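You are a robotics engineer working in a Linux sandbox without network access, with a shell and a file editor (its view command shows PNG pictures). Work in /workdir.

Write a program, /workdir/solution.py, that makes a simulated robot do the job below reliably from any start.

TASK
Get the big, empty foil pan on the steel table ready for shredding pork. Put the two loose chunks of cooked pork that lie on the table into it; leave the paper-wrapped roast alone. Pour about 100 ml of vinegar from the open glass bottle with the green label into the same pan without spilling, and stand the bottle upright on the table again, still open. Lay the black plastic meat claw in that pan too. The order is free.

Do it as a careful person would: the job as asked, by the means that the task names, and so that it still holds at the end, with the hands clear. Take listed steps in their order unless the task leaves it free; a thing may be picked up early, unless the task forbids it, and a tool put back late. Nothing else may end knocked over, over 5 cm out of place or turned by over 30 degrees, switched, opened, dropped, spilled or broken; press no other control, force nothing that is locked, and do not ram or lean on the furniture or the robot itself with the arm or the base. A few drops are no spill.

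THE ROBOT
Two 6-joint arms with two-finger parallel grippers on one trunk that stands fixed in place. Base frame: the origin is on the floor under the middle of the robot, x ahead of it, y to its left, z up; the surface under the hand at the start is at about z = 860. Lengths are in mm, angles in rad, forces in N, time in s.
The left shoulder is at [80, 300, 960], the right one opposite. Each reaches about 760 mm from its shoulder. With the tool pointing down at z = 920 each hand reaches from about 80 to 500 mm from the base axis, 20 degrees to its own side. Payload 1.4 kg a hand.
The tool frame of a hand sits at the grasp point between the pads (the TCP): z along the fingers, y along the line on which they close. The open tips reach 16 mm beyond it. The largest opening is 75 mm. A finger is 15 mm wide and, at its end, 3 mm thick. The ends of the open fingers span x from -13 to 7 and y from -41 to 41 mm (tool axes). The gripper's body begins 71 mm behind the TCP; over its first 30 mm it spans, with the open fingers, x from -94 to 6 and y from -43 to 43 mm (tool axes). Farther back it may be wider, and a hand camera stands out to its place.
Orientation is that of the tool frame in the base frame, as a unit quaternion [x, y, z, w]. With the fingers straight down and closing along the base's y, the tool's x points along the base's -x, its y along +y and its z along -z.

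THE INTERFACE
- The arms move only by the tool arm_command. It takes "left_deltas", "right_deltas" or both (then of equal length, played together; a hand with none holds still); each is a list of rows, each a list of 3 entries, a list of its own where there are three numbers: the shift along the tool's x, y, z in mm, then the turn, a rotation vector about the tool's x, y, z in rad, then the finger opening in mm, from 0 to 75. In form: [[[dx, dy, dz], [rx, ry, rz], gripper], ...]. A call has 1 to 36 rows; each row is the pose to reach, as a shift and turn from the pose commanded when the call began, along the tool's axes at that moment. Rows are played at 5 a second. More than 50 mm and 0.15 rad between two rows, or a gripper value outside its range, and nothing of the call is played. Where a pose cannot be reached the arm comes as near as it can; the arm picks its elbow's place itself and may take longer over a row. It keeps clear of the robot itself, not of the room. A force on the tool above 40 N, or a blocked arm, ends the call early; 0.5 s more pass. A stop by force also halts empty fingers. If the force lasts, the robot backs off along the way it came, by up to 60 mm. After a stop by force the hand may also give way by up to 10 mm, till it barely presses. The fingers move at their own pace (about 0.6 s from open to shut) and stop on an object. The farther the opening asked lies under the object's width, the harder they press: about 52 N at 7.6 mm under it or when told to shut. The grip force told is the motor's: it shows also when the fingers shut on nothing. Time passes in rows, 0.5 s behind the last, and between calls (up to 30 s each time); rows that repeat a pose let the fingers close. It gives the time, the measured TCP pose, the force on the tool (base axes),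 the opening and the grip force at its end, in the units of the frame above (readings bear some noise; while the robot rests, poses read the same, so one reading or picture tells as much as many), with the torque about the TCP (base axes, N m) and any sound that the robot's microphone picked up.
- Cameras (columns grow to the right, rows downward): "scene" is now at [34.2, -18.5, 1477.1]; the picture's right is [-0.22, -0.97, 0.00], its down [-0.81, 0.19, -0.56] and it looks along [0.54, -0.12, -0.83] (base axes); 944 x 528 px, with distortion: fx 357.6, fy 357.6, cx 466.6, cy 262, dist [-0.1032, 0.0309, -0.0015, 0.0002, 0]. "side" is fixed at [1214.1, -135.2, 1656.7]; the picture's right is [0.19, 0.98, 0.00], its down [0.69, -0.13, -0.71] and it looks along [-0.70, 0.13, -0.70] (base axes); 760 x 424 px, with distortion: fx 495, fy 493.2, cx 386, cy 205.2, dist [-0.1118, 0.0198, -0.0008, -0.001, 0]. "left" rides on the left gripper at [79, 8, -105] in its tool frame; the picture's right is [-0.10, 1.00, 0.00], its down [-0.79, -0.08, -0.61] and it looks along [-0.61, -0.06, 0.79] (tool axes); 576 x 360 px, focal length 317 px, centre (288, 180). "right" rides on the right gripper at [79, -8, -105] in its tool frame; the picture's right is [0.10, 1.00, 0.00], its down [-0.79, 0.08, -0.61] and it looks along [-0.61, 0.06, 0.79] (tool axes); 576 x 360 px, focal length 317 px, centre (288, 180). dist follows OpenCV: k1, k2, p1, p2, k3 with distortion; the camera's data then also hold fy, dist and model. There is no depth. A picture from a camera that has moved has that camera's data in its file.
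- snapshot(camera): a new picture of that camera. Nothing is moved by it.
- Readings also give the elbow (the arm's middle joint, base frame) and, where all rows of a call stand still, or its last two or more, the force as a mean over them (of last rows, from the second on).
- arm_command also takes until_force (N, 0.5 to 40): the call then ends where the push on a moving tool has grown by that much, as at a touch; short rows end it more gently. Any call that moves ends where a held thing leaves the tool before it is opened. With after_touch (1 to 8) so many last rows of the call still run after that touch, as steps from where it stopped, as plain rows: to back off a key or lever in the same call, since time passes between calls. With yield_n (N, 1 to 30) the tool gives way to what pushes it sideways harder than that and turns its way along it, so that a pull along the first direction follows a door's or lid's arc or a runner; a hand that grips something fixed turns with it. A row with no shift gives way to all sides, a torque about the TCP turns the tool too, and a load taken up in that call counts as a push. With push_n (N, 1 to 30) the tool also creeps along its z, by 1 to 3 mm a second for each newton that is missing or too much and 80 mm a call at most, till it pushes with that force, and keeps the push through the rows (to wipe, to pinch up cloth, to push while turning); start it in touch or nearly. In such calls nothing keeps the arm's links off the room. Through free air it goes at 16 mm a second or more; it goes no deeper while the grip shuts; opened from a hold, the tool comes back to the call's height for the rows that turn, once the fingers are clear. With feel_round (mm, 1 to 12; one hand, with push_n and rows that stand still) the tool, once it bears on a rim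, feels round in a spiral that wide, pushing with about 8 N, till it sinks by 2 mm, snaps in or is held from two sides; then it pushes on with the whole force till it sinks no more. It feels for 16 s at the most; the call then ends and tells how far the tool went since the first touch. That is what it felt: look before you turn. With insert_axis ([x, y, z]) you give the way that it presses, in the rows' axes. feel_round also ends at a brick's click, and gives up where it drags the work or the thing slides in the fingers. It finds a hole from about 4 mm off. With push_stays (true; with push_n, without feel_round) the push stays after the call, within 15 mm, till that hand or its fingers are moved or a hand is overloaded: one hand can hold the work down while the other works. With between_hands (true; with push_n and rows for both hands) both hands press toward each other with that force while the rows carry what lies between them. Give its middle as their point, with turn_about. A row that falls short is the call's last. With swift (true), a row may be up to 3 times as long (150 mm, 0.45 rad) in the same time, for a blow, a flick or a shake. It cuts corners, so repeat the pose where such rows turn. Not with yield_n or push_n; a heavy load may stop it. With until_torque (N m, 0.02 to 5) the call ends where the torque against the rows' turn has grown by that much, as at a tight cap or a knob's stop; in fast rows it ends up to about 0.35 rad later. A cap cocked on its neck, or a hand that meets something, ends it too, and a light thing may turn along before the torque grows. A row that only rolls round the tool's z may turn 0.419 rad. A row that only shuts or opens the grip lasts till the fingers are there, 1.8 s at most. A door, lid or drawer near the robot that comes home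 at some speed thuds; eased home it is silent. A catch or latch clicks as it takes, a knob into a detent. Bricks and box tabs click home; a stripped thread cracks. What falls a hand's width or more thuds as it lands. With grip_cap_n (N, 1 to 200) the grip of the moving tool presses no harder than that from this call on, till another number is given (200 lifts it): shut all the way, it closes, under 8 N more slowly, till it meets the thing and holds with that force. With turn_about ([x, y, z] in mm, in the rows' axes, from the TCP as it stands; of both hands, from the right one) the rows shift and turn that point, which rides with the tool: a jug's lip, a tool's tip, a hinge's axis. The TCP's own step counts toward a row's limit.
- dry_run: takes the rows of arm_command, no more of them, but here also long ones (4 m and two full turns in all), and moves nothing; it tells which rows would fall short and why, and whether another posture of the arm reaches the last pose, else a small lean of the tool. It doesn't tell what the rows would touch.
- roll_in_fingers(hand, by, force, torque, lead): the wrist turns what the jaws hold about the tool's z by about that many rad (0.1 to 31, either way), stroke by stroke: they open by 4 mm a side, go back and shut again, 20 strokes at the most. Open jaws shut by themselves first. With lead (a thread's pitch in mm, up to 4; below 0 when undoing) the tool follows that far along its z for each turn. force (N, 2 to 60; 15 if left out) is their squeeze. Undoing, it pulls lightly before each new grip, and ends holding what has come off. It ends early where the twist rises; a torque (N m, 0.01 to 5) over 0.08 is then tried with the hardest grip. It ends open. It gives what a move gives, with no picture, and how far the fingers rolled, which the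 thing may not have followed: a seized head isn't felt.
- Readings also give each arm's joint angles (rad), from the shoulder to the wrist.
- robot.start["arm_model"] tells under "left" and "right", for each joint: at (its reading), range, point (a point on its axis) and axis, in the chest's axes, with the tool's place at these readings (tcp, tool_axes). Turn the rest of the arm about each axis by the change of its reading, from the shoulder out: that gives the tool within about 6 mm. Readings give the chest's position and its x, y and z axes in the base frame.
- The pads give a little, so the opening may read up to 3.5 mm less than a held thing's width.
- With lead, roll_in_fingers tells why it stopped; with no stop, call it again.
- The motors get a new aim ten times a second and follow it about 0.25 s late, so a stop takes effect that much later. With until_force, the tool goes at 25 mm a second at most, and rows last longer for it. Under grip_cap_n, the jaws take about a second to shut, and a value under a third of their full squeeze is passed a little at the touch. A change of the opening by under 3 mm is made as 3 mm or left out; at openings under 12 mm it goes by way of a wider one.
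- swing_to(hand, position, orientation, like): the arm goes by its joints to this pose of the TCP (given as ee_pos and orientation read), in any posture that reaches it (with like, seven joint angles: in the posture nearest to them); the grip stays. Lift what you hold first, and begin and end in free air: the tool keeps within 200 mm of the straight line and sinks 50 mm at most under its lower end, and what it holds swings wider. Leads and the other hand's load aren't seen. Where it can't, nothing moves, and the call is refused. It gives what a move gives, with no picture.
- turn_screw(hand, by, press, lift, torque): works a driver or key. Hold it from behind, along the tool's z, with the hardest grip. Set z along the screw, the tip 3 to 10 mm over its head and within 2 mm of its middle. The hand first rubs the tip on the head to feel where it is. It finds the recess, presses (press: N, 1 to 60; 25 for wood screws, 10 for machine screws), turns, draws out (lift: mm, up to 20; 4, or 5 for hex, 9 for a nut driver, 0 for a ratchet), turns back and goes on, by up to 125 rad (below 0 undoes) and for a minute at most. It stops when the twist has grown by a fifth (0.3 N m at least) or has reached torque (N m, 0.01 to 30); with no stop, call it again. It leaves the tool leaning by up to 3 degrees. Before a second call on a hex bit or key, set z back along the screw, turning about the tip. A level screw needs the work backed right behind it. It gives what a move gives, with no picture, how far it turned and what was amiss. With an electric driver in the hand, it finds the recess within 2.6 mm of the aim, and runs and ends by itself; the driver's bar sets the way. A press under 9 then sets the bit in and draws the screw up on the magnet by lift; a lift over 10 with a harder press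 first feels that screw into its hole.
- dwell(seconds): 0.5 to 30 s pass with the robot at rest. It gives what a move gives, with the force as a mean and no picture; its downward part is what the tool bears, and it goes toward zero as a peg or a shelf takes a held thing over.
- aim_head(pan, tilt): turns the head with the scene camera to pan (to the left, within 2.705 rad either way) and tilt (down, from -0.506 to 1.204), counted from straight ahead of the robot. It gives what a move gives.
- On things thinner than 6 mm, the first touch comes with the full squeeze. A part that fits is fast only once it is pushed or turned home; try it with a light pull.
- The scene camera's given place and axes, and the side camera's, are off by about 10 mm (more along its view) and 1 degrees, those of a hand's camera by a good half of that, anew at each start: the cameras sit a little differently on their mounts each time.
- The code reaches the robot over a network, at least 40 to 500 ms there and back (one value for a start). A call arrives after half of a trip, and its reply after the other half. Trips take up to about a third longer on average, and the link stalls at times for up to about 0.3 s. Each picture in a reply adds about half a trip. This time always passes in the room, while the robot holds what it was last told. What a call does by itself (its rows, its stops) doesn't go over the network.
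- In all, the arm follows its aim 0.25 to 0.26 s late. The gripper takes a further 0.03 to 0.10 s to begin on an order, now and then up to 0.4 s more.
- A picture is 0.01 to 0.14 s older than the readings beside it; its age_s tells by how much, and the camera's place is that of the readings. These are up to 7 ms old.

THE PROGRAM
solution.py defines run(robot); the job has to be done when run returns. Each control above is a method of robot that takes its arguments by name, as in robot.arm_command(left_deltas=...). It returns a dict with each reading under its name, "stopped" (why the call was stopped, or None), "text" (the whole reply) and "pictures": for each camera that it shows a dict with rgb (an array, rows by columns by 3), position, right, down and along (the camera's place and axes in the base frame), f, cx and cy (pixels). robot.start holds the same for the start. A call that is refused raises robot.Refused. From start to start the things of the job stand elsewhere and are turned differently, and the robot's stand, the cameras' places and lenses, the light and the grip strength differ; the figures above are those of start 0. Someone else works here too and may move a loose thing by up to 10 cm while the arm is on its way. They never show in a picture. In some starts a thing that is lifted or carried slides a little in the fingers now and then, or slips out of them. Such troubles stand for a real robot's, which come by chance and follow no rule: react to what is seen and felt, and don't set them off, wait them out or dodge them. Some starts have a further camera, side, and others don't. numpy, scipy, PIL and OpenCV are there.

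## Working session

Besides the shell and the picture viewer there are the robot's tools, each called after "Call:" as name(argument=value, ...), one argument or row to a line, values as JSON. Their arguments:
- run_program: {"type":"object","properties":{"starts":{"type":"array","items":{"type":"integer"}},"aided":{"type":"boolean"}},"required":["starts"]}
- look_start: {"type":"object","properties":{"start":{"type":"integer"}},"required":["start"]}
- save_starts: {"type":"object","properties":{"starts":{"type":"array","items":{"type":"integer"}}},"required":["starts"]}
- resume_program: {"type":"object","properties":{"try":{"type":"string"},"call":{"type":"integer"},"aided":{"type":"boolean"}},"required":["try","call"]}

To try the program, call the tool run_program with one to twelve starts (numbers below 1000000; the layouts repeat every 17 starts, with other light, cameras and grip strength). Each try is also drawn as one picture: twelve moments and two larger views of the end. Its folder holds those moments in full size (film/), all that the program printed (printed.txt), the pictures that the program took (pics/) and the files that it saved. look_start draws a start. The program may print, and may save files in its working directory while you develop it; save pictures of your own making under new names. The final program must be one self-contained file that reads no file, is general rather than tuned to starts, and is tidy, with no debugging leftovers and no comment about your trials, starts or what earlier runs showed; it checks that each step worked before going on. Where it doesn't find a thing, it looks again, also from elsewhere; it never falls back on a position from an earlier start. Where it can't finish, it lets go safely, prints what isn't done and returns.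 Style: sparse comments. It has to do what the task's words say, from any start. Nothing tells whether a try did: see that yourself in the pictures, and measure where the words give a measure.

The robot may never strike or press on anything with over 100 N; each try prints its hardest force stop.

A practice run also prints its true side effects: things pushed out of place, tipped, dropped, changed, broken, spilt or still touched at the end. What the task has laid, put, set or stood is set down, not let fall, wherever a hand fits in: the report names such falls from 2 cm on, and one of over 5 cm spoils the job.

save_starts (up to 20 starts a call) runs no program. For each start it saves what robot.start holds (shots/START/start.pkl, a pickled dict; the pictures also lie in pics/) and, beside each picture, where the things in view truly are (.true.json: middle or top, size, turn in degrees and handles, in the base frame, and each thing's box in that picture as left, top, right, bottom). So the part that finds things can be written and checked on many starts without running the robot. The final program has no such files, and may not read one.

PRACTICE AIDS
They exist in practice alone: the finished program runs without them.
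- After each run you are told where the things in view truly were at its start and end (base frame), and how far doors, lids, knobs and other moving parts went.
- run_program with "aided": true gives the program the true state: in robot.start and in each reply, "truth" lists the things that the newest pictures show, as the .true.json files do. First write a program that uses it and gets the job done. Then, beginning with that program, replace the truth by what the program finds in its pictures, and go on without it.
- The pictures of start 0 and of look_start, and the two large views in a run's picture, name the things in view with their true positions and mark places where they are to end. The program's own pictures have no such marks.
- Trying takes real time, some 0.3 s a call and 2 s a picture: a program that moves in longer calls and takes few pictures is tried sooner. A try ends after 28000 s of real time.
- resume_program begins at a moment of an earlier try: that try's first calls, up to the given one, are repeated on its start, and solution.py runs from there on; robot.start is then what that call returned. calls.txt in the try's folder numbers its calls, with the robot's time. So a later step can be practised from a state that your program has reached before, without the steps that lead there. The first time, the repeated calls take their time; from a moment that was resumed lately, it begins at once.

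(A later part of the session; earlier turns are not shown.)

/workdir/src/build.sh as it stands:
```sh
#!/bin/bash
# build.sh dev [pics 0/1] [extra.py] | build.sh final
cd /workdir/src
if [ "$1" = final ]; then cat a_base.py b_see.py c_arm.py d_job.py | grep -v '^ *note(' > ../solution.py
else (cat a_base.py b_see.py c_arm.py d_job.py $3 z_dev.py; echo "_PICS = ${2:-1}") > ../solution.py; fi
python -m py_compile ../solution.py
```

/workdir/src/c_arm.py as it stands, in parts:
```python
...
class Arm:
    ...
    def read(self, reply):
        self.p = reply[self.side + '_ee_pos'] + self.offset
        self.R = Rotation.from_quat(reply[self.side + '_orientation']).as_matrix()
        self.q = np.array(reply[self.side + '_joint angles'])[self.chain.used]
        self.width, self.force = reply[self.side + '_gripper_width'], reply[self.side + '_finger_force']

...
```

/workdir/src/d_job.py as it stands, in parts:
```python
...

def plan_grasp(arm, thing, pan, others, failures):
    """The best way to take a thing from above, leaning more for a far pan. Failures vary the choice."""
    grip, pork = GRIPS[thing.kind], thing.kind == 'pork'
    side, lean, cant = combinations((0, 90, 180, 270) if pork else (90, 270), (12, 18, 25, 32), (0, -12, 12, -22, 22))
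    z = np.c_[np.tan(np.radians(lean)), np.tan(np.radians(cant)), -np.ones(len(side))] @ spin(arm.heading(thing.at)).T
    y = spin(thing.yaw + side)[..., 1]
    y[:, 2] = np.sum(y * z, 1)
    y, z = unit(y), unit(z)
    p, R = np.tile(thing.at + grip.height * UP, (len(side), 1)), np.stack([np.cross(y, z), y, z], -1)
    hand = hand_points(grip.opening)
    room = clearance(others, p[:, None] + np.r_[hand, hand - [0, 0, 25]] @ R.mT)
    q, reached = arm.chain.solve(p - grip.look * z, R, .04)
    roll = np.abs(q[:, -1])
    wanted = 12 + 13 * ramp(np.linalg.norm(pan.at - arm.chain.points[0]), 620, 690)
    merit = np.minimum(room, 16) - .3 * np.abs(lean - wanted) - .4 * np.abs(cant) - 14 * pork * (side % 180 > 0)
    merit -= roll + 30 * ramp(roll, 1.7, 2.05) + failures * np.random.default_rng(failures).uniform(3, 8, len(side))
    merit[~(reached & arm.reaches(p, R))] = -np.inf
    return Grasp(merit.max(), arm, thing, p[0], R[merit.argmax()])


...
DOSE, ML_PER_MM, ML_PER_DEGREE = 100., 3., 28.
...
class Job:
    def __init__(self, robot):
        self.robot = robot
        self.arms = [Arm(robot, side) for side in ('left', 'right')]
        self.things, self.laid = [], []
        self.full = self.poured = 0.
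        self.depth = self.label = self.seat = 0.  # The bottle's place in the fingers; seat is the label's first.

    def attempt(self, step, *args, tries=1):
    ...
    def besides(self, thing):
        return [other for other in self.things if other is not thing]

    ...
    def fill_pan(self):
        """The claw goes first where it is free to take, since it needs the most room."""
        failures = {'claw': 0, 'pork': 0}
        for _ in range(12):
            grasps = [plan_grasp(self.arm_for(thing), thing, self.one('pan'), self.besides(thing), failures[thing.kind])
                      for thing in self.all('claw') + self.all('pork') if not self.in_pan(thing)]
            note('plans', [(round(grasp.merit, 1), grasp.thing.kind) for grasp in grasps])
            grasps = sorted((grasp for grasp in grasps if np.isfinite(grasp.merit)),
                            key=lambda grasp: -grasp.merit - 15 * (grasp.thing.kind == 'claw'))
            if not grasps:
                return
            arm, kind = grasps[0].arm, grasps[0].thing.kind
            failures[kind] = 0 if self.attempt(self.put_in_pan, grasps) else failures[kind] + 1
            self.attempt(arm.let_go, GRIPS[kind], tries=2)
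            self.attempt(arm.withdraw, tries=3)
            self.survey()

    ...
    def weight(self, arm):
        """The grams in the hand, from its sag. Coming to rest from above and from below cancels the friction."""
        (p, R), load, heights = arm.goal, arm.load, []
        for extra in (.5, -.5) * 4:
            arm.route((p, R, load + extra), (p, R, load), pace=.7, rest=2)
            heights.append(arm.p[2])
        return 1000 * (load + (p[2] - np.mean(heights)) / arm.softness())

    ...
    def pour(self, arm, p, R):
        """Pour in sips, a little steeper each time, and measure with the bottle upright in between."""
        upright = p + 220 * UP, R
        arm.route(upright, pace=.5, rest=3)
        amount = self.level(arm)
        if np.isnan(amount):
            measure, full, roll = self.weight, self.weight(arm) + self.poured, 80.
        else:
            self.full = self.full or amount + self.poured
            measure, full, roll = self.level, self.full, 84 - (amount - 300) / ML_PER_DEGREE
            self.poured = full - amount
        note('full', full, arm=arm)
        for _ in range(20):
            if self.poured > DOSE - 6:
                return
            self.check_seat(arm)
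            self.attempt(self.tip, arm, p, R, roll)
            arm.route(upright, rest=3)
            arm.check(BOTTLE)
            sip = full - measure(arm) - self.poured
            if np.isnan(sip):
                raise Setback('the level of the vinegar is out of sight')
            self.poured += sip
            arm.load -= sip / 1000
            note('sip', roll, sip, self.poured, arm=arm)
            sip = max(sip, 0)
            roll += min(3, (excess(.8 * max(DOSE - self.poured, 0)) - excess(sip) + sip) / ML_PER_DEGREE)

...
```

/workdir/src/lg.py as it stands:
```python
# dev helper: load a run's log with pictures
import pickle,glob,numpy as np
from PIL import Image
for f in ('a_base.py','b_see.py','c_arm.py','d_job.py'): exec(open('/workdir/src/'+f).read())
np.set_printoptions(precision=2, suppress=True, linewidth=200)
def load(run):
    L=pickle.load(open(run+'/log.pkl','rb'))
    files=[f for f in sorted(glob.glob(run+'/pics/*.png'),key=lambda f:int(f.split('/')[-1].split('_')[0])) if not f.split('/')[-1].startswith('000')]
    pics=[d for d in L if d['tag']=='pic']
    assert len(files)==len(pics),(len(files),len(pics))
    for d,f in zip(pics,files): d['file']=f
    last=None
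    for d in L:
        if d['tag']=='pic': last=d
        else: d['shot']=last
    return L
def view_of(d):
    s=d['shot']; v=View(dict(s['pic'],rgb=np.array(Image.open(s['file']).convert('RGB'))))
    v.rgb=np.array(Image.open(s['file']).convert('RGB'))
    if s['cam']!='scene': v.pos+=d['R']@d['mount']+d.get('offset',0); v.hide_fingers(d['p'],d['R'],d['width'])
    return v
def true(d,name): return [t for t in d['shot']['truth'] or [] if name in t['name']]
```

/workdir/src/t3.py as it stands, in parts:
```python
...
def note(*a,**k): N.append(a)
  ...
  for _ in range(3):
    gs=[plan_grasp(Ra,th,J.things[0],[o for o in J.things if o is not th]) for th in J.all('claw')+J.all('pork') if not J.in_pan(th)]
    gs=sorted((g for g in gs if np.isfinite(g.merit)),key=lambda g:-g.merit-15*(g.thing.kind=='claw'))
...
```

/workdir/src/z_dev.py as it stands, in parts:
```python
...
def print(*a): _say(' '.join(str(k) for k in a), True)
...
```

```bash
cd /workdir/src && python - <<'EOF'
def sub(f,a,b,n=1):
    s=open(f).read(); assert s.count(a)==n,(f,a,s.count(a)); open(f,'w').write(s.replace(a,b))
sub('d_job.py','''def plan_grasp(arm, thing, pan, others, failures):
    """The best way to take a thing from above, leaning more for a far pan. Failures vary the choice."""''','''def plan_grasp(arm, thing, pan, others, variant):
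    """The best way to take a thing from above, leaning more for a far pan. Variants above 0 differ from it."""''')
sub('d_job.py',"failures * np.random.default_rng(failures).uniform(3, 8, len(side))","variant * np.random.default_rng(variant).uniform(6, 14, len(side))")
sub('d_job.py',"self.besides(thing), failures[thing.kind])","self.besides(thing), failures[thing.kind] // 2)")
sub('d_job.py','''            measure, full, roll = self.weight, self.weight(arm) + self.poured, 80.
        else:
            self.full = self.full or amount + self.poured
            measure, full, roll = self.level, self.full, 84 - (amount - 300) / ML_PER_DEGREE
            self.poured = full - amount
''','''            measure, full, first = self.weight, self.weight(arm) + self.poured, 83.
        else:
            self.full = self.full or amount + self.poured
            measure, full, first = self.level, self.full, 89 - (amount - 300) / ML_PER_DEGREE
            self.poured = full - amount
        self.roll = self.roll - 1.5 if self.roll else first
''')
sub('d_job.py','self.attempt(self.tip, arm, p, R, roll)','self.attempt(self.tip, arm, p, R, self.roll)')
sub('d_job.py',"note('sip', roll, sip","note('sip', self.roll, sip")
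sub('d_job.py',"            roll += min(3,","            self.roll += min(3,")
sub('d_job.py',"self.full = self.poured = 0.","self.full = self.poured = self.roll = 0.")
sub('t3.py',"if o is not th])","if o is not th],0)")
EOF
./build.sh dev 1
```

```text
(no output)
```

Call:
run_program(
  starts=[3,2,12,13],
  aided=true,
)

```text
start 3: the program ran to its end; ended at 270 s after 171 calls; force stops 0; side effects: none; picture: runs/019_start3/film.png
truly, at the start (base frame, mm): piece of pork middle [436.0, -260.0, 885.0], turned 0.0 degrees; big foil pan middle [630.0, -10.0, 900.0], turned 0.0 degrees; piece of pork middle [432.0, -380.0, 887.0], turned 0.0 degrees; condiment bottle middle [550.0, 280.0, 976.0], turned 0.0 degrees; carving table top [800.0, 250.0, 860.0], turned 0.0 degrees; meat claw middle [632.0, -266.0, 871.0], turned 8.0 degrees; lid middle [420.0, 250.0, 869.0], turned 0.0 degrees; middle table drawer middle [511.0, 250.0, 719.0], slid to 0.0 (shut 0.0, open 380.0); right table drawer middle [511.0, -440.0, 719.0], slid to 0.0 (shut 0.0, open 380.0); kitchen scale tare button middle [614.0, -525.0, 879.0], slid to -0.0 (shut 0.0, open 2.0); kitchen scale middle [700.0, -470.0, 869.0], turned -90.0 degrees
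truly, at the end (base frame, mm): piece of pork middle [529.0, -57.0, 889.0], turned 3.0 degrees; big foil pan middle [632.0, -3.0, 900.0], turned -1.0 degrees; piece of pork middle [487.0, 8.0, 891.0], turned 95.0 degrees; condiment bottle middle [550.0, 278.0, 976.0], turned 0.0 degrees; carving table top [800.0, 250.0, 860.0], turned 0.0 degrees; meat claw middle [656.0, -5.0, 875.0], turned 8.0 degrees; lid middle [420.0, 250.0, 869.0], turned 0.0 degrees; right table drawer middle [511.0, -440.0, 719.0], slid to 0.0 (shut 0.0, open 380.0); kitchen scale tare button middle [614.0, -525.0, 879.0], slid to -0.0 (shut 0.0, open 2.0)
truly, parts that move: middle table drawer slides from 0 (shut) to 380 (open) mm: 0 at the start, 0 to 0 on the way, 0 at the end; right table drawer slides from 0 (shut) to 380 (open) mm: 0 at the start, 0 to 0 on the way, 0 at the end; kitchen scale tare button slides from 0 (shut) to 2 (open) mm: -0 at the start, -0 to -0 on the way, -0 at the end
Done, with 99 ml of vinegar.

start 2: the program ran to its end; ended at 292 s after 180 calls; force stops 0; side effects: none; picture: runs/019_start2/film.png
truly, at the start (base frame, mm): piece of pork middle [436.0, -260.0, 885.0], turned 0.0 degrees; big foil pan middle [630.0, -10.0, 900.0], turned 0.0 degrees; piece of pork middle [432.0, -380.0, 887.0], turned 0.0 degrees; condiment bottle middle [550.0, 280.0, 976.0], turned 0.0 degrees; carving table top [800.0, 250.0, 860.0], turned 0.0 degrees; meat claw middle [632.0, -266.0, 871.0], turned 8.0 degrees; lid middle [420.0, 250.0, 869.0], turned 0.0 degrees; middle table drawer middle [511.0, 250.0, 719.0], slid to 0.0 (shut 0.0, open 380.0); right table drawer middle [511.0, -440.0, 719.0], slid to 0.0 (shut 0.0, open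 380.0); kitchen scale middle [700.0, -470.0, 869.0], turned -90.0 degrees
truly, at the end (base frame, mm): piece of pork middle [490.0, 56.0, 889.0], turned 11.0 degrees; big foil pan middle [628.0, -9.0, 900.0], turned 0.0 degrees; piece of pork middle [471.0, -66.0, 891.0], turned -1.0 degrees; condiment bottle middle [552.0, 279.0, 976.0], turned 0.0 degrees; carving table top [800.0, 250.0, 860.0], turned 0.0 degrees; meat claw middle [610.0, -24.0, 875.0], turned 4.0 degrees; lid middle [420.0, 250.0, 869.0], turned 0.0 degrees; right table drawer middle [511.0, -440.0, 719.0], slid to 0.0 (shut 0.0, open 380.0); kitchen scale tare button middle [614.0, -525.0, 879.0], slid to -0.0 (shut 0.0, open 2.0)
truly, parts that move: middle table drawer slides from 0 (shut) to 380 (open) mm: 0 at the start, 0 to 0 on the way, 0 at the end; right table drawer slides from 0 (shut) to 380 (open) mm: 0 at the start, 0 to 0 on the way, 0 at the end; kitchen scale tare button slides from 0 (shut) to 2 (open) mm: -0 at the start, -0 to -0 on the way, -0 at the end
Done, with 96 ml of vinegar.

start 12: the program ran to its end; ended at 364 s after 223 calls; force stops 0; side effects: none; picture: runs/019_start12/film.png
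truly, at the start (base frame, mm): piece of pork middle [436.0, -360.0, 885.0], turned 0.0 degrees; big foil pan middle [630.0, -110.0, 900.0], turned 0.0 degrees; piece of pork middle [432.0, -480.0, 887.0], turned 0.0 degrees; condiment bottle middle [550.0, 180.0, 976.0], turned 0.0 degrees; carving table top [800.0, 150.0, 860.0], turned 0.0 degrees; meat claw middle [632.0, -366.0, 871.0], turned 8.0 degrees; lid middle [420.0, 150.0, 869.0], turned 0.0 degrees; middle table drawer middle [511.0, 150.0, 719.0], slid to 0.0 (shut 0.0, open 380.0); right table drawer middle [511.0, -540.0, 719.0], slid to 0.0 (shut 0.0, open 380.0)
truly, at the end (base frame, mm): piece of pork middle [481.0, -68.0, 889.0], turned 98.0 degrees; big foil pan middle [626.0, -110.0, 900.0], turned 0.0 degrees; piece of pork middle [484.0, -164.0, 891.0], turned 2.0 degrees; condiment bottle middle [548.0, 182.0, 976.0], turned 9.0 degrees; carving table top [800.0, 150.0, 860.0], turned 0.0 degrees; meat claw middle [634.0, -123.0, 875.0], turned 7.0 degrees; lid middle [420.0, 150.0, 869.0], turned 0.0 degrees; right table drawer middle [511.0, -540.0, 719.0], slid to 0.0 (shut 0.0, open 380.0)
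truly, parts that move: middle table drawer slides from 0 (shut) to 380 (open) mm: 0 at the start, 0 to 0 on the way, 0 at the end; right table drawer slides from 0 (shut) to 380 (open) mm: 0 at the start, 0 to 0 on the way, 0 at the end; kitchen scale tare button slides from 0 (shut) to 2 (open) mm: -0 at the start, -0 to -0 on the way, -0 at the end
Setback: stopped in row 12 (right hand): the held thing left the tool; the commanded pose is now the measured one
Setback: stopped in row 12 (right hand): the held thing left the tool; the commanded pose is now the measured one
Setback: the pork is not where it was
Done, with 107 ml of vinegar.

start 13: the program ran to its end; ended at 347 s after 178 calls; force stops 0; side effects: none; picture: runs/019_start13/film.png
truly, at the start (base frame, mm): piece of pork middle [436.0, -160.0, 885.0], turned 0.0 degrees; big foil pan middle [630.0, 90.0, 900.0], turned 0.0 degrees; piece of pork middle [432.0, -280.0, 887.0], turned 0.0 degrees; condiment bottle middle [550.0, 380.0, 976.0], turned 0.0 degrees; carving table top [800.0, 350.0, 860.0], turned 0.0 degrees; meat claw middle [632.0, -166.0, 871.0], turned 8.0 degrees; lid middle [420.0, 350.0, 869.0], turned 0.0 degrees; middle table drawer middle [511.0, 350.0, 719.0], slid to 0.0 (shut 0.0, open 380.0); right table drawer middle [511.0, -340.0, 719.0], slid to 0.0 (shut 0.0, open 380.0); kitchen scale middle [700.0, -370.0, 869.0], turned -90.0 degrees
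truly, at the end (base frame, mm): piece of pork middle [552.0, 37.0, 889.0], turned 4.0 degrees; big foil pan middle [629.0, 91.0, 900.0], turned 0.0 degrees; piece of pork middle [465.0, 134.0, 891.0], turned 10.0 degrees; condiment bottle middle [552.0, 379.0, 976.0], turned 1.0 degrees; carving table top [800.0, 350.0, 860.0], turned 0.0 degrees; meat claw middle [667.0, 103.0, 875.0], turned 23.0 degrees; lid middle [420.0, 350.0, 869.0], turned 0.0 degrees; kitchen scale tare button middle [614.0, -425.0, 879.0], slid to -0.0 (shut 0.0, open 2.0)
truly, parts that move: middle table drawer slides from 0 (shut) to 380 (open) mm: 0 at the start, 0 to 0 on the way, 0 at the end; right table drawer slides from 0 (shut) to 380 (open) mm: 0 at the start, 0 to 0 on the way, 0 at the end; kitchen scale tare button slides from 0 (shut) to 2 (open) mm: -0 at the start, -0 to -0 on the way, -0 at the end
Done, with 99 ml of vinegar.
```

```bash
cd /workdir && for r in 019_start3 019_start2 019_start13; do echo $r; grep "height\|spot\|down\|shut\|placed\|release\|sip\|full" runs/$r/notes.txt | cut -c1-170; done
```

```text
019_start3
#10 t17 height 16.000 0.444
#10 t17 spot claw(576,-276 y6 s0.43) [claw(581,-266 y4 s0.43)] | p[ 558.9 -257.5 1007. ] e[-1.  -3.3  2. ] r[-0.4 -0.2  0.2] w44.0 f0 load0.000
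#13 t20 height 2.000 0.390
#13 t20 spot claw(581,-266 y4 s0.43) [claw(580,-276 y8 s0.38)] | p[ 565.7 -265.8  924.2] e[-0.7  0.4 -1.8] r[ 0.1  0.1 -0.1] w44.0 f0 load0.000
#17 t24 height 0.000 0.350
#17 t24 spot claw(580,-276 y8 s0.38) [claw(582,-275 y8 s0.35)] | p[ 565.9 -276.3  922.4] e[ 0.7  0.9 -1.6] r[ 0.1 -0.1  0.2] w44.0 f0 load0.000
#22 t29 down  | p[ 578.1 -274.9  894.8] e[-4.1 -0.1 15.8] r[0.4 0.1 0.1] w44.0 f1 load0.000
#24 t31 shut  | p[ 586.4 -274.8  890.6] e[ 4.1 -0.1 11.6] r[ 0.5 -1.5  0.1] w21.5 f17 load0.000
#28 t37 release 0 0 0 [608.06 -27.48 894.19]
#34 t49 placed  | p[608.2 -27.6 895.2] e[ 0.1 -0.1  0. ] r[-0.  -0.5 -0.2] w21.5 f17 load0.050
#43 t65 spot pork(418,-265 y6 s0.38) [pork(376,-260 y0 s0.32) pork(426,-259 y6 s0.22)] | p[ 377.2 -270.4  999. ] e[-2.9 -1.6 -1. ] r[ 0.1  0.7 -0.4] w75.1 f0 load0.000
#46 t67 spot pork(426,-259 y6 s0.22) [pork(381,-259 y0 s0.28) pork(432,-262 y0 s0.24)] | p[ 408.8 -260.1  940.3] e[-0.4  0.7 -1.7] r[ 0.  -0.2 -0.1] w75.1 f0 load0.000
#49 t69 spot pork(432,-262 y0 s0.24) [pork(432,-262 y6 s0.25)] | p[ 415.8 -260.3  942.6] e[0.7 1.3 0.6] r[-0.1  0.1  0.1] w75.1 f0 load0.000
#52 t72 down  | p[ 431.8 -261.8  891.4] e[0.  0.3 1.4] r[ 0.1 -0.1  0.1] w75.1 f0 load0.000
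#54 t75 shut  | p[ 431.7 -261.6  891. ] e[-0.1  0.5  1. ] r[-0.   0.   0.2] w55.5 f11 load0.000
#58 t80 release 0 0 0 [535.88 -63.13 891.  ]
#63 t90 placed  | p[551.  -56.1 933.4] e[15.1  7.  41.4] r[ 3.1 -6.5 -0. ] w52.9 f10 load0.050
#72 t105 spot pork(435,-392 y6 s0.42) [pork(437,-370 y-6 s0.43) pork(391,-371 y-6 s0.36)] | p[ 394.8 -392.  1000.4] e[-3.3  0.1  0.4] r[ 0.2  0.4 -0.5] w74.7 f0 load0.000
#75 t107 spot pork(437,-370 y-6 s0.43) [pork(445,-379 y6 s0.44) pork(391,-373 y6 s0.31)] | p[ 422.7 -362.4  941.9] e[ 0.9  0.6 -0.1] r[ 0.3 -0.4  0.1] w74.7 f0 load0.000
#80 t111 spot pork(445,-379 y6 s0.44) [pork(445,-376 y12 s0.48)] | p[ 428.2 -375.2  940.8] e[-0.4  0.1 -1.2] r[0.2 0.3 0.3] w74.7 f0 load0.000
#84 t115 down  | p[ 444.6 -376.2  894.5] e[-0.   0.   4.5] r[ 0.1 -0.3  0.2] w74.7 f0 load0.000
#86 t118 shut  | p[ 447.7 -374.9  893.4] e[3.1 1.3 3.4] r[ 0.6 -0.9  0.2] w56.6 f11 load0.000
#90 t123 release 0 0 0 [491.77  17.84 893.4 ]
#96 t134 placed  | p[491.5  16.9 905.8] e[-0.3 -0.9 11.4] r[ 0.8 -1.1  0.1] w55.1 f12 load0.050
#126 t173 bottle shut  | p[553.3 277.4 964.8] e[ 0.9 -0.4  0.9] r[-0.3 -0.5 -0.2] w64.8 f51 load0.000
#135 t187 full 352.500 | p[ 440.   -7. 1075.] e[-2.5  3.6 -5. ] r[0.6 1.1 0.3] w64.8 f51 load0.630
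#140 t201 sip 87.125 -0.750 -0.750 | p[ 444.7   -9.8 1070.8] e[ 2.2  0.8 -9.2] r[0.6 1.3 0.1] w64.8 f51 load0.631
#145 t215 sip 90.125 24.000 23.250 | p[ 446.4  -11.  1072.2] e[ 3.9 -0.4 -7.8] r[0.3 0.9 0.1] w64.8 f51 load0.607
#150 t230 sip 92.569 45.750 69.000 | p[ 446.5  -10.3 1076.8] e[ 4.   0.3 -3.2] r[-0.   0.6 -0.1] w64.8 f51 load0.561
#155 t244 sip 93.290 30.000 99.000 | p[ 446.5  -10.6 1075.9] e[ 4.  -0.  -4.1] r[0.  0.7 0.3] w64.8 f50 load0.531
019_start2
#11 t18 height -6.000 0.426
#11 t18 spot claw(570,-252 y6 s0.43) [claw(590,-264 y6 s0.42)] | p[ 553.4 -231.7  983.1] e[-0.5 -0.7  0.1] r[-0.  0.  0.] w44.0 f0 load0.000
#14 t21 height -2.000 0.369
#14 t21 spot claw(590,-264 y6 s0.42) [claw(589,-268 y4 s0.36)] | p[ 575.9 -265.5  922.1] e[0.5 0.4 0.1] r[0.1 0.  0.2] w44.0 f0 load0.000
#18 t25 height -2.000 0.381
#18 t25 spot claw(589,-268 y4 s0.36) [claw(589,-263 y0 s0.38)] | p[ 573.4 -268.9  921.8] e[-0.8  0.2 -0.2] r[ 0.1  0.2 -0.2] w44.0 f0 load0.000
#24 t31 down  | p[ 588.9 -262.9  881.7] e[0.1 0.4 2.7] r[-0.1 -0.3 -0.1] w44.0 f0 load0.000
#26 t34 shut  | p[ 588.2 -262.5  876.4] e[-0.5  0.8 -2.6] r[-0.1  0.5  0. ] w21.3 f18 load0.000
#30 t40 release 0 0 0 [561.97 -14.59 876.4 ]
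#35 t51 placed  | p[563.5 -13.3 880.9] e[1.5 1.3 3.5] r[-0.3  0.3  0.1] w21.3 f17 load0.050
#44 t68 spot pork(415,-245 y6 s0.39) [pork(420,-252 y0 s0.28)] | p[ 375.6 -250.6 1001. ] e[-2.1 -1.1  1. ] r[-0.3  0.1 -0.4] w75.0 f0 load0.000
#49 t72 spot pork(420,-252 y0 s0.28) [pork(413,-258 y0 s0.30)] | p[ 403.9 -253.8  941.4] e[ 0.3 -0.5 -0.6] r[-0.2  0.3 -0.1] w75.0 f0 load0.000
#52 t74 spot pork(413,-258 y0 s0.30) [pork(414,-259 y0 s0.29)] | p[ 395.  -259.5  942.4] e[-0.9 -1.2  0.4] r[ 0.  -0.1 -0.2] w75.0 f0 load0.000
#58 t80 down  | p[ 414.4 -258.4  889.6] e[ 0.6  0.4 -0.4] r[-0.1 -0.2  0.1] w75.0 f0 load0.000
#60 t84 shut  | p[ 414.3 -258.5  888.5] e[ 0.6  0.2 -1.5] r[0.1 0.  0.3] w53.3 f9 load0.000
#64 t89 release 0 0 0 [462.98  58.07 897.6 ]
#69 t99 placed  | p[462.1  56.7 898.9] e[-0.9 -1.4  0.3] r[-0.3  0.7 -0.1] w53.1 f8 load0.050
#78 t114 spot pork(432,-368 y6 s0.42) [pork(433,-378 y0 s0.44)] | p[ 400.1 -368.8 1002. ] e[-0.4 -0.4  2. ] r[-0.2 -0.4 -0.6] w75.0 f0 load0.000
#81 t117 spot pork(433,-378 y0 s0.44) [pork(428,-382 y0 s0.50)] | p[ 422.7 -374.1  943. ] e[0.6 0.3 1. ] r[ 0.2 -0.1 -0.1] w75.0 f0 load0.000
#85 t120 spot pork(428,-382 y0 s0.50) [pork(428,-382 y0 s0.47)] | p[ 416.7 -379.6  941.3] e[-0.9 -0.2 -0.7] r[-0.  -0.1 -0.1] w75.0 f0 load0.000
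#91 t126 down  | p[ 427.3 -382.6  888.2] e[-0.7 -0.1 -1.8] r[ 0.1  0.4 -0. ] w75.0 f0 load0.000
#93 t128 shut  | p[ 427.4 -382.4  888.3] e[-0.6  0.1 -1.7] r[ 0.1  0.4 -0. ] w54.2 f9 load0.000
#97 t134 release 0 0 0 [475.37 -49.76 888.3 ]
#103 t144 placed  | p[463.3 -58.  894.6] e[-12.1  -8.2   5.3] r[-1.4  2.2 -0.1] w54.0 f9 load0.050
#129 t176 bottle shut  | p[544.7 279.3 970.6] e[ 0.2 -0.5 -0.2] r[0.1 0.1 0.1] w64.5 f60 load0.000
#138 t191 full 341.250 | p[ 591.1   -5.1 1082.1] e[-0.8  1.2  2.1] r[-0.1 -0.4  0.3] w64.5 f60 load0.630
#143 t205 sip 87.527 0.750 0.750 | p[ 595.4   -6.4 1065.3] e[  3.5  -0.1 -14.7] r[0.4 1.7 0.6] w64.5 f60 load0.629
#148 t220 sip 90.527 7.500 8.250 | p[ 598.1   -6.9 1067.1] e[  6.2  -0.6 -12.9] r[0.4 1.1 0.6] w64.5 f60 load0.622
#153 t234 sip 93.527 48.750 57.000 | p[ 595.7   -6.5 1068.7] e[  3.8  -0.2 -11.3] r[0.5 1.1 0.2] w64.5 f60 load0.573
#158 t249 sip 94.662 36.750 93.750 | p[ 596.    -7.4 1068.8] e[  4.1  -1.1 -11.2] r[0.2 1.  0.3] w64.5 f60 load0.536
#163 t264 sip 94.365 2.250 96.000 | p[ 596.5   -6.1 1066.8] e[  4.6   0.2 -13.2] r[0.3 1.7 0.4] w64.5 f60 load0.534
019_start13
#11 t21 height -4.000 0.439
#11 t21 spot claw(573,-162 y6 s0.43) [claw(587,-162 y6 s0.43)] | p[ 551.6 -144.9  983.3] e[ 0.  -0.3 -1.7] r[-0.   0.2  0.1] w44.0 f0 load0.000
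#16 t28 height 2.000 0.369
#16 t28 spot claw(587,-162 y6 s0.43) [claw(586,-164 y6 s0.36)] | p[ 566.1 -167.1  923.9] e[-0.4  0.4 -2.1] r[0.1 0.4 0.1] w44.0 f0 load0.000
#20 t32 height 0.000 0.357
#20 t32 spot claw(586,-164 y6 s0.36) [claw(587,-164 y6 s0.35)] | p[ 564.7 -170.5  922.9] e[-0.5 -0.5 -1.1] r[-0.  -0.   0.1] w44.0 f0 load0.000
#24 t38 down  | p[ 588.  -164.9  883.8] e[ 1.2 -0.4  4.8] r[ 0.2 -0.5  0.2] w44.0 f0 load0.000
#26 t41 shut  | p[ 590.3 -166.1  880.2] e[ 3.5 -1.6  1.2] r[ 0.2 -0.7 -0.3] w21.4 f16 load0.000
#30 t48 release 0 0 0 [609.27  87.17 885.11]
#34 t61 placed  | p[614.4  90.5 888.7] e[5.1 3.3 2.6] r[ 1.2 -0.8 -0.1] w21.4 f16 load0.050
#44 t82 spot pork(438,-272 y6 s0.45) [pork(434,-281 y0 s0.45) pork(379,-199 y24 s0.20)] | p[ 394.  -275.8  999.4] e[ 0.2  0.8 -0.6] r[ 0.1 -0.2  0.1] w75.0 f0 load0.000
#48 t86 spot pork(434,-281 y0 s0.45) [pork(434,-284 y12 s0.45)] | p[ 410.2 -280.8  940.7] e[-0.1 -0.3 -1.3] r[-0.1  0.  -0.1] w75.0 f0 load0.000
#51 t89 spot pork(434,-284 y12 s0.45) [pork(434,-283 y12 s0.44)] | p[ 410.2 -289.1  940.2] e[ 0.3 -0.6 -1.8] r[-0.   0.1 -0.1] w75.0 f0 load0.000
#54 t94 down  | p[ 434.1 -283.2  889.1] e[ 0.5  0.  -0.9] r[ 0.2 -0.1  0.2] w75.0 f0 load0.000
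#56 t97 shut  | p[ 433.8 -282.9  888.5] e[ 0.2  0.3 -1.5] r[0.3 0.  0.1] w55.8 f8 load0.000
#60 t103 release 0 0 0 [463.15 135.21 897.81]
#64 t115 placed  | p[463.3 137.4 900.3] e[0.2 2.2 1.5] r[0.6 0.  0. ] w54.2 f7 load0.050
#74 t136 spot pork(420,-152 y6 s0.41) [pork(426,-160 y6 s0.27)] | p[ 379.6 -161.4 1000.9] e[1.9 0.2 0.9] r[-0.  -0.2 -0.1] w75.0 f0 load0.000
#77 t139 spot pork(426,-160 y6 s0.27) [pork(421,-162 y12 s0.22)] | p[ 402.9 -169.1  941.5] e[-0.4  0.2 -0.5] r[-0.  0.  0.] w75.0 f0 load0.000
#81 t143 spot pork(421,-162 y12 s0.22) [pork(419,-160 y12 s0.22)] | p[ 399.2 -174.   942.2] e[-0.  -0.4  0.2] r[ 0.1 -0.2  0.2] w75.0 f0 load0.000
#87 t151 down  | p[ 422.7 -159.6  893.5] e[3.5 0.9 3.5] r[ 0.3 -0.7  0.2] w75.0 f0 load0.000
#89 t154 shut  | p[ 422.1 -159.3  892.5] e[2.9 1.2 2.5] r[ 0.3 -0.7  0. ] w57.9 f9 load0.000
#93 t161 release 0 0 0 [535.8   39.51 897.32]
#98 t170 placed  | p[536.1  40.2 903.9] e[0.3 0.7 5.6] r[-0.  -0.1  0.1] w54.1 f10 load0.050
#128 t216 bottle shut  | p[548.5 380.9 967.5] e[ 1.6  0.1 -0.6] r[ 0.1 -0.1 -0. ] w63.7 f53 load0.000
#137 t234 full 297.750 | p[ 433.3   62.3 1080.2] e[0.8 0.8 0.2] r[-0.   0.3  0.1] w63.7 f53 load0.630
#142 t250 sip 89.080 -0.750 -0.750 | p[ 435.    61.2 1074.7] e[ 2.5 -0.3 -5.3] r[-0.1  0.8  0.2] w63.7 f53 load0.631
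#147 t266 sip 92.080 12.750 12.000 | p[ 435.1   61.5 1077. ] e[ 2.6 -0.  -3. ] r[-0.1  0.5  0.2] w63.7 f53 load0.618
#152 t282 sip 95.041 50.250 62.250 | p[ 435.6   61.6 1077.2] e[ 3.1  0.1 -2.8] r[-0.2  0.4 -0. ] w63.7 f53 load0.568
#157 t299 sip 95.983 28.500 90.750 | p[ 435.8   61.2 1077.6] e[ 3.3 -0.3 -2.4] r[-0.2  0.2  0.1] w63.7 f53 load0.539
#162 t315 sip 95.918 8.250 99.000 | p[ 434.6   60.6 1077.3] e[ 2.1 -0.9 -2.7] r[-0.   0.6  0.2] w63.7 f53 load0.531
```

```bash
cd /workdir && grep -v "bottle \|tilted\|sink" runs/019_start12/notes.txt | cut -c1-190
```

```text
#8 t11 survey [pan(633,-114 y1 s0.52) pork(445,-502 y6 s0.43) pork(422,-370 y6 s0.42) claw(582,-378 y6 s0.39) bottle(540,180 y0 s0.69)]
#8 t11 plans [[14.800 claw] [15.500 pork] [15.700 pork]]
#8 t11 place 9.493 [claw(489,-128 y12 s0.39)]
#8 t11 pick claw(582,-378 y6 s0.39)
#11 t18 height 4.000 0.409
#11 t18 spot claw(582,-378 y6 s0.39) [claw(580,-364 y6 s0.40)] | p[ 570.9 -354.   993.7] e[0.2 0.3 0.7] r[ 0.   0.  -0.3] w44.1 f0 load0.000
#14 t21 height 4.000 0.393
#14 t21 spot claw(580,-364 y6 s0.40) [claw(583,-368 y6 s0.39)] | p[ 571.  -362.8  927.5] e[ 1.   0.  -0.5] r[ 0.1  0.1 -0.1] w44.1 f0 load0.000
#19 t25 height -4.000 0.363
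#19 t25 spot claw(583,-368 y6 s0.39) [claw(582,-366 y6 s0.36)] | p[ 573.3 -367.4  916.9] e[-0.5 -0.8 -3.1] r[0.1 0.3 0.1] w44.1 f0 load0.000
#24 t31 down  | p[ 583.  -365.8  882.7] e[ 1.  -0.3  3.7] r[ 0.  -0.3  0. ] w44.1 f0 load0.000
#26 t34 shut  | p[ 582.2 -365.5  880.4] e[0.2 0.  1.4] r[-0.  -0.   0.1] w21.5 f16 load0.000
#28 t38 lifted  | p[ 583.2 -363.9 1003.6] e[  1.    1.6 -11.8] r[-0.   0.9  0.2] w21.5 f16 load0.150
#30 t39 pan [pan(633,-114 y1 s0.49)]
#30 t39 place 36.957 [claw(585,-127 y7 s0.36) pork(502,-164 y10 s0.42) pork(489,-68 y82 s0.43)]
#30 t39 release 0 0 0 [ 585.32 -127.04  880.4 ]
#34 t50 placed  | p[ 587.6 -125.   885.2] e[2.3 2.  3.8] r[ 0.6 -0.8  0.3] w21.3 f16 load0.050
#36 t52 open  | p[ 592.5 -123.4  887. ] e[7.2 3.6 5.6] r[ 1.  -2.   0.2] w39.1 f0 load0.050
#41 t61 survey [pan(630,-114 y1 s0.55) pork(445,-502 y6 s0.43) pork(422,-370 y6 s0.42) claw(579,-129 y6 s0.34) bottle(540,180 y0 s0.71)]
#41 t61 plans [[15.500 pork] [15.700 pork]]
#41 t61 place 9.451 [pork(498,-152 y12 s0.42)]
#41 t61 pick pork(422,-370 y6 s0.42)
#43 t66 spot pork(422,-370 y6 s0.42) [pork(423,-363 y-12 s0.28) pork(395,-447 y-6 s0.24)] | p[ 388.8 -371.6 1000.6] e[-1.8 -0.8  0.6] r[-0.  -0.1 -0.5] w75.0 f0 load0.000
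#48 t70 spot pork(423,-363 y-12 s0.28) [pork(424,-359 y6 s0.30)] | p[ 413.7 -358.3  939.8] e[ 0.8  0.1 -2.2] r[-0.2  0.1  0.1] w75.0 f0 load0.000
#51 t72 spot pork(424,-359 y6 s0.30) [pork(424,-359 y6 s0.31)] | p[ 414.3 -357.   941.4] e[ 1.3 -0.1 -0.6] r[-0.2 -0.1  0.1] w75.0 f0 load0.000
#54 t76 down  | p[ 423.8 -357.9  889.4] e[-0.3  1.2 -0.6] r[0.1 0.2 0.2] w75.0 f0 load0.000
#56 t79 shut  | p[ 424.6 -356.8  888.9] e[ 0.5  2.3 -1.1] r[ 0.5 -0.   0.5] w54.3 f9 load0.000
#57 TEXT stopped in row 12 (right hand): the held thing left the tool; the commanded pose is now the measured one []
Setback: stopped in row 12 (right hand): the held thing left the tool; the commanded pose is now the measured one
#64 t93 survey [pan(629,-114 y1 s0.57) pork(445,-502 y6 s0.43) pork(388,-385 y6 s0.35) claw(579,-129 y6 s0.34) bottle(543,180 y0 s0.72)]
#64 t93 plans [[15.500 pork] [15.700 pork]]
#64 t93 place 9.517 [pork(498,-152 y15 s0.35)]
#64 t93 pick pork(388,-385 y6 s0.35)
#66 t99 spot pork(388,-385 y6 s0.35) [pork(386,-378 y0 s0.30) pork(386,-465 y-6 s0.28)] | p[ 353.5 -386.4  999.6] e[-2.2 -1.1 -0.4] r[ 0.1  0.1 -0.4] w74.9 f0 load0.000
#69 t101 spot pork(386,-378 y0 s0.30) [pork(388,-375 y6 s0.31)] | p[ 374.4 -373.1  941.8] e[-1.   0.5 -0.2] r[ 0.1 -0.1  0.2] w74.9 f0 load0.000
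#71 t102 spot pork(388,-375 y6 s0.31) [pork(388,-375 y6 s0.32)] | p[ 375.8 -372.3  940.6] e[-1.3 -0.  -1.4] r[-0.3  0.  -0.6] w74.9 f0 load0.000
#73 t105 down  | p[ 387.  -375.7  888.9] e[-1.  -0.5 -1.1] r[-0.3  0.3 -0.5] w74.9 f0 load0.000
#75 t108 shut  | p[ 387.4 -374.8  886.2] e[-0.6  0.4 -3.8] r[-0.1  0.3 -0.2] w53.8 f8 load0.000
#76 TEXT stopped in row 12 (right hand): the held thing left the tool; the commanded pose is now the measured one []
Setback: stopped in row 12 (right hand): the held thing left the tool; the commanded pose is now the measured one
#82 t121 survey [pan(629,-114 y1 s0.57) pork(445,-502 y6 s0.43) pork(340,-390 y6 s0.41) claw(579,-129 y6 s0.35) bottle(540,183 y0 s0.70)]
#82 t121 plans [[5.400 pork] [5.500 pork]]
#82 t121 place 9.518 [pork(498,-152 y-3 s0.41)]
#82 t121 pick pork(340,-390 y6 s0.41)
#84 t127 spot pork(340,-390 y6 s0.41) [pork(341,-380 y-12 s0.29) pork(374,-450 y-6 s0.21)] | p[ 306.3 -391.1  999.4] e[-2.1 -1.3 -0.6] r[ 0.3  0.3 -0.7] w74.7 f0 load0.000
#87 t129 spot pork(341,-380 y-12 s0.29) [pork(315,-426 y72 s0.27)] | p[ 330.5 -374.9  940.7] e[-0.5 -0.2 -1.3] r[-0.2  0.  -0.1] w74.7 f0 load0.000
Setback: the pork is not where it was
#91 t134 survey [pan(629,-114 y1 s0.56) pork(445,-502 y6 s0.43) pork(330,-465 y6 s0.43) claw(579,-129 y6 s0.34) bottle(540,180 y0 s0.70)]
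#91 t134 plans [[5.400 pork] [5.300 pork]]
#91 t134 place 9.343 [pork(498,-152 y6 s0.43)]
#91 t134 pick pork(445,-502 y6 s0.43)
#93 t140 spot pork(445,-502 y6 s0.43) [pork(432,-479 y0 s0.45)] | p[ 411.1 -501.7 1002.4] e[-3.  -0.8  2.4] r[-0.3 -0.4 -0.7] w74.7 f0 load0.000
#95 t141 spot pork(432,-479 y0 s0.45) [pork(435,-480 y6 s0.51)] | p[ 423. -474.  943.] e[ 0.7 -1.4  1. ] r[ 0.4 -0.3  0.2] w74.7 f0 load0.000
#98 t143 spot pork(435,-480 y6 s0.51) [pork(435,-479 y6 s0.51)] | p[ 424.2 -476.6  942.5] e[-0.5 -1.5  0.5] r[-0.1  0.1 -0.1] w74.7 f0 load0.000
#104 t149 down  | p[ 433.8 -479.4  887.6] e[-1.2 -0.2 -2.4] r[ 0.1  0.1 -0.1] w74.7 f0 load0.000
#106 t152 shut  | p[ 434.6 -478.2  886.7] e[-0.4  1.  -3.3] r[ 0.5  0.1 -0.1] w53.2 f11 load0.000
#108 t156 lifted  | p[ 431.6 -476.8 1016.5] e[-3.   1.4 -5.2] r[ 0.4  0.3 -0.2] w53.2 f12 load0.150
#110 t157 pan [pan(630,-114 y1 s0.55)]
#110 t157 place 24.297 [pork(486,-164 y3 s0.51) pork(485,-68 y86 s0.43)]
#110 t157 release 0 0 0 [ 486.12 -163.81  886.7 ]
#114 t166 placed  | p[ 485.4 -164.7  895.6] e[-0.7 -0.9  7.9] r[ 0.6 -0.3 -0.3] w52.8 f9 load0.050
#116 t169 open  | p[ 485.4 -164.6  896.1] e[-0.7 -0.8  8.4] r[ 0.6 -0.3 -0.3] w70.9 f0 load0.050
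#121 t177 survey [pan(629,-114 y1 s0.57) pork(495,-175 y6 s0.41) pork(328,-465 y0 s0.43) claw(579,-129 y6 s0.35) bottle(540,180 y0 s0.71)]
#121 t177 plans [[15.500 pork]]
#121 t177 place 12.377 [pork(485,-80 y79 s0.43)]
#121 t177 pick pork(328,-465 y0 s0.43)
#123 t181 spot pork(328,-465 y0 s0.43) [pork(326,-451 y0 s0.31)] | p[ 293.4 -459.6 1000.4] e[-3.3  0.8  0.4] r[ 0.3 -0.1 -0.7] w74.9 f0 load0.000
#126 t184 spot pork(326,-451 y0 s0.31) [pork(328,-450 y6 s0.32)] | p[ 316.  -445.8  940.5] e[-0.1 -0.4 -1.5] r[0.1 0.1 0.1] w74.9 f0 load0.000
#129 t186 spot pork(328,-450 y6 s0.32) [pork(329,-450 y0 s0.34)] | p[ 318.7 -445.   940.6] e[ 0.4  0.3 -1.4] r[ 0.1  0.3 -0.1] w74.9 f0 load0.000
#131 t188 down  | p[ 330.  -448.1  890.3] e[1.2 2.  0.3] r[ 0.1 -0.2  0.7] w74.9 f0 load0.000
#133 t191 shut  | p[ 329.9 -448.6  889.9] e[ 1.1  1.5 -0.1] r[ 0.1 -0.2  0.6] w54.1 f10 load0.000
#135 t195 lifted  | p[ 329.7 -446.6 1020.2] e[-0.2  2.  -4.7] r[0.2 0.3 0.5] w54.0 f8 load0.150
#137 t196 pan [pan(629,-114 y1 s0.58)]
#137 t196 place 12.069 [pork(485,-80 y98 s0.34)]
#137 t196 release 0 0 0 [484.71 -79.63 889.9 ]
#142 t208 placed  | p[484.  -80.  898.1] e[-0.7 -0.4  7.2] r[ 0.  -0.   0.3] w52.6 f11 load0.050
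#144 t211 open  | p[482.5 -80.2 898.2] e[-2.2 -0.6  7.3] r[-0.2  0.3  0.3] w70.7 f0 load0.050
#149 t222 survey [pan(630,-114 y1 s0.56) pork(495,-175 y6 s0.41) pork(482,-88 y-72 s0.40) pork(435,-70 y12 s0.22) claw(579,-129 y6 s0.36) bottle(543,180 y0 s0.71)]
#149 t222 plans []
#175 t250 gauge [-0.13  2.28  0.   -0.01] 0.560 25.750 0.090
#175 t250 gauge [-0.13  2.28  0.   -0.01] 0.560 15.250 0.330
#177 t253 gauge [ 0.    2.35 -0.   -0.  ] 0.590 25.000 0.111
#177 t253 gauge [ 0.    2.35 -0.   -0.  ] 0.590 14.500 0.316
#179 t256 gauge [-0.19  0.27  0.01 -0.01] 0.575 24.750 0.079
#179 t256 gauge [-0.19  0.27  0.01 -0.01] 0.575 13.750 0.275
#181 t258 pan [pan(629,-114 y1 s0.56)]
#181 t258 pour at 71.120 [ 569.68 -114.73  860.  ] [ 434.68 -114.73  860.  ] -90
#183 t265 gauge [ 0.23 -1.93 -0.01 -0.01] 0.558 22.000 0.027
#183 t265 gauge [ 0.23 -1.93 -0.01 -0.01] 0.558 12.500 0.333
#183 t265 full 338.250 | p[ 434.8 -110.7 1078.2] e[ 0.1  4.  -1.8] r[0.1 0.6 0.4] w64.0 f51 load0.630
#188 t279 gauge [ 0.06 -2.38 -0.01 -0.01] 0.563 22.000 0.020
#188 t279 gauge [ 0.06 -2.38 -0.01 -0.01] 0.563 12.500 0.324
#188 t279 sip 87.634 0.000 0.000 | p[ 440.8 -114.1 1068.8] e[  6.1   0.6 -11.2] r[0.4 1.  0.3] w64.0 f50 load0.630
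#193 t293 gauge [ 0.07 -2.21 -0.01 -0.01] 0.590 23.000 0.023
#193 t293 gauge [ 0.07 -2.21 -0.01 -0.01] 0.590 4.500 0.349
#193 t293 sip 90.634 24.000 24.000 | p[ 439.6 -114.  1070.8] e[ 4.9  0.7 -9.2] r[0.2 1.1 0.5] w64.0 f50 load0.606
#198 t308 gauge [ 0.51 -2.02 -0.   -0.01] 0.551 22.750 0.028
#198 t308 gauge [ 0.51 -2.02 -0.   -0.01] 0.551 -11.750 0.393
#198 t308 sip 93.054 48.750 72.750 | p[ 440.1 -114.2 1073. ] e[ 5.4  0.5 -7. ] r[0.  0.9 0.4] w63.8 f51 load0.557
#203 t323 gauge [ 0.12 -1.68 -0.01 -0.  ] 0.570 23.000 0.005
#203 t323 gauge [ 0.12 -1.68 -0.01 -0.  ] 0.570 -17.250 0.411
#203 t323 sip 93.617 16.500 89.250 | p[ 440.  -114.7 1070.9] e[ 5.3  0.  -9.1] r[0.2 0.9 0.2] w63.8 f51 load0.541
#208 t338 gauge [ 0.07 -2.27 -0.01 -0.02] 0.554 23.000 0.017
#208 t338 gauge [ 0.07 -2.27 -0.01 -0.02] 0.554 -23.250 0.421
#208 t338 sip 93.770 18.000 107.250 | p[ 441.1 -114.7 1072. ] e[ 6.4  0.  -8. ] r[0.2 1.  0.6] w63.8 f50 load0.523
#210 t343 gauge [ 0.18 -1.91 -0.01  0.  ] 0.558 23.000 0.051
#210 t343 gauge [ 0.18 -1.91 -0.01  0.  ] 0.558 -24.000 0.383
#212 t346 above stand  | p[549.6 177.4 996.9] e[0.7 0.3 2.8] r[ 0.1 -0.   0.2] w63.3 f48 load0.523
#215 t350 stood  | p[548.5 178.7 968.6] e[-0.4  1.6 -3.7] r[0.3 0.4 0.4] w63.3 f48 load0.000
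#217 t352 let go  | p[548.6 178.  968.8] e[-0.3  0.9 -3.5] r[0.4 0.4 0.3] w75.0 f0 load0.000
#223 t364 survey [pan(629,-114 y1 s0.49) pork(495,-175 y6 s0.41) pork(482,-88 y-72 s0.40) pork(435,-70 y12 s0.22) claw(579,-129 y6 s0.36) bottle(534,177 y0 s0.67)]
Done, with 107 ml of vinegar.
```

```bash
cd /workdir/src && python - <<'EOF'
import json,glob,pickle
for s in list(range(17))+[29,100,1000]:
    T=json.load(open(glob.glob(f'../shots/{s}/pics/*scene*.true.json')[0]))
    T=T if isinstance(T,list) else T.get('things',T)
    st=pickle.load(open(f'../shots/{s}/start.pkl','rb'))
    print(s,[(t['name'][:9],t['size']) for t in T if 'claw' in t['name'] or 'pork' in t['name']],round(st['pictures']['right']['f']),round(st['pictures']['left']['f']))
EOF
cd ..; ls runs/019_start3/pics | tr '\n' ' '; python - <<'EOF'
import os; os.chdir('/workdir/src')
exec(open('lg.py').read())
L=load('../runs/019_start3')
for d in L:
    if d['tag'] in('shut','placed','open','lifted'): print(d['tag'],d['shot']['file'])
EOF
```

```text
0 [('piece of ', [65.0, 55.0, 49.0]), ('piece of ', [55.0, 55.0, 54.0]), ('meat claw', [132.0, 126.0, 31.0])] 317 317
1 [('piece of ', [65.0, 55.0, 49.0]), ('piece of ', [55.0, 55.0, 54.0]), ('meat claw', [132.0, 126.0, 31.0])] 317 317
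2 [('piece of ', [65.0, 55.0, 49.0]), ('piece of ', [55.0, 55.0, 54.0]), ('meat claw', [132.0, 126.0, 31.0])] 317 317
3 [('piece of ', [65.0, 55.0, 49.0]), ('piece of ', [55.0, 55.0, 54.0]), ('meat claw', [132.0, 126.0, 31.0])] 317 317
4 [('piece of ', [65.0, 55.0, 49.0]), ('piece of ', [55.0, 55.0, 54.0]), ('meat claw', [132.0, 126.0, 31.0])] 317 317
5 [('piece of ', [65.0, 55.0, 49.0]), ('piece of ', [55.0, 55.0, 54.0]), ('meat claw', [132.0, 126.0, 31.0])] 317 317
6 [('piece of ', [65.0, 55.0, 49.0]), ('piece of ', [55.0, 55.0, 54.0]), ('meat claw', [132.0, 126.0, 31.0])] 317 317
7 [('piece of ', [65.0, 55.0, 49.0]), ('piece of ', [55.0, 55.0, 54.0]), ('meat claw', [132.0, 126.0, 31.0])] 317 317
8 [('piece of ', [65.0, 55.0, 49.0]), ('piece of ', [55.0, 55.0, 54.0]), ('meat claw', [132.0, 126.0, 31.0])] 317 317
9 [('piece of ', [65.0, 55.0, 49.0]), ('piece of ', [55.0, 55.0, 54.0]), ('meat claw', [132.0, 126.0, 31.0])] 317 317
10 [('piece of ', [65.0, 55.0, 49.0]), ('piece of ', [55.0, 55.0, 54.0]), ('meat claw', [132.0, 126.0, 31.0])] 317 317
11 [('piece of ', [65.0, 55.0, 49.0]), ('piece of ', [55.0, 55.0, 54.0]), ('meat claw', [132.0, 126.0, 31.0])] 317 317
12 [('piece of ', [65.0, 55.0, 49.0]), ('piece of ', [55.0, 55.0, 54.0]), ('meat claw', [132.0, 126.0, 31.0])] 317 317
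13 [('piece of ', [65.0, 55.0, 49.0]), ('piece of ', [55.0, 55.0, 54.0]), ('meat claw', [132.0, 126.0, 31.0])] 317 317
14 [('piece of ', [65.0, 55.0, 49.0]), ('piece of ', [55.0, 55.0, 54.0]), ('meat claw', [132.0, 126.0, 31.0])] 317 317
15 [('piece of ', [65.0, 55.0, 49.0]), ('piece of ', [55.0, 55.0, 54.0]), ('meat claw', [132.0, 126.0, 31.0])] 317 317
16 [('piece of ', [65.0, 55.0, 49.0]), ('piece of ', [55.0, 55.0, 54.0]), ('meat claw', [132.0, 126.0, 31.0])] 317 317
29 [('piece of ', [65.0, 55.0, 49.0]), ('piece of ', [55.0, 55.0, 54.0]), ('meat claw', [132.0, 126.0, 31.0])] 317 317
100 [('piece of ', [65.0, 55.0, 49.0]), ('piece of ', [55.0, 55.0, 54.0]), ('meat claw', [132.0, 126.0, 31.0])] 317 317
1000 [('piece of ', [65.0, 55.0, 49.0]), ('piece of ', [55.0, 55.0, 54.0]), ('meat claw', [132.0, 126.0, 31.0])] 317 317
000_left.json 000_left.png 000_right.json 000_right.png 000_scene.json 000_scene.png 000_side.json 000_side.png 003_left.json 003_left.png 007_right.json 007_right.png 009_scene.json 009_scene.png 012_right.json 012_right.png 015_right.json 015_right.png 020_right.json 020_right.png 028_right.json 028_right.png 031_right.json 031_right.png 033_scene.json 033_scene.png 041_right.json 041_right.png 043_right.json 043_right.png 049_scene.json 049_scene.png 052_right.json 052_right.png 055_right.json 055_right.png 058_right.json 058_right.png 064_right.json 064_right.png 067_right.json 067_right.png 069_scene.json 069_scene.png 075_right.json 075_right.png 077_right.json 077_right.png 084_scene.json 084_scene.png 086_right.json 086_right.png 090_right.json 090_right.png 095_right.json 095_right.png 102_right.json 102_right.png 105_right.json 105_right.png 107_scene.json 107_scene.png 114_right.json 114_right.png 116_right.json 116_right.png 123_scene.json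 123_scene.png 128_left.json 128_left.png 130_left.json 130_left.png 135_left.json 135_left.png 141_left.json 141_left.png 145_left.json 145_left.png 148_left.json 148_left.png 149_left.json 149_left.png 152_left.json 152_left.png 154_left.json 154_left.png 156_scene.json 156_scene.png 158_left.json 158_left.png 162_left.json 162_left.png 164_left.json 164_left.png 168_left.json 168_left.png 170_left.json 170_left.png 174_left.json 174_left.png 176_left.json 176_left.png 180_left.json 180_left.png 182_left.json 182_left.png 185_left.json 185_left.png 188_left.json 188_left.png 191_left.json 191_left.png 193_left.json 193_left.png 200_scene.json 200_scene.png shut ../runs/019_start3/pics/028_right.png
lifted ../runs/019_start3/pics/031_right.png
placed ../runs/019_start3/pics/041_right.png
open ../runs/019_start3/pics/043_right.png
shut ../runs/019_start3/pics/064_right.png
lifted ../runs/019_start3/pics/067_right.png
placed ../runs/019_start3/pics/075_right.png
open ../runs/019_start3/pics/077_right.png
shut ../runs/019_start3/pics/102_right.png
lifted ../runs/019_start3/pics/105_right.png
placed ../runs/019_start3/pics/114_right.png
open ../runs/019_start3/pics/116_right.png
```

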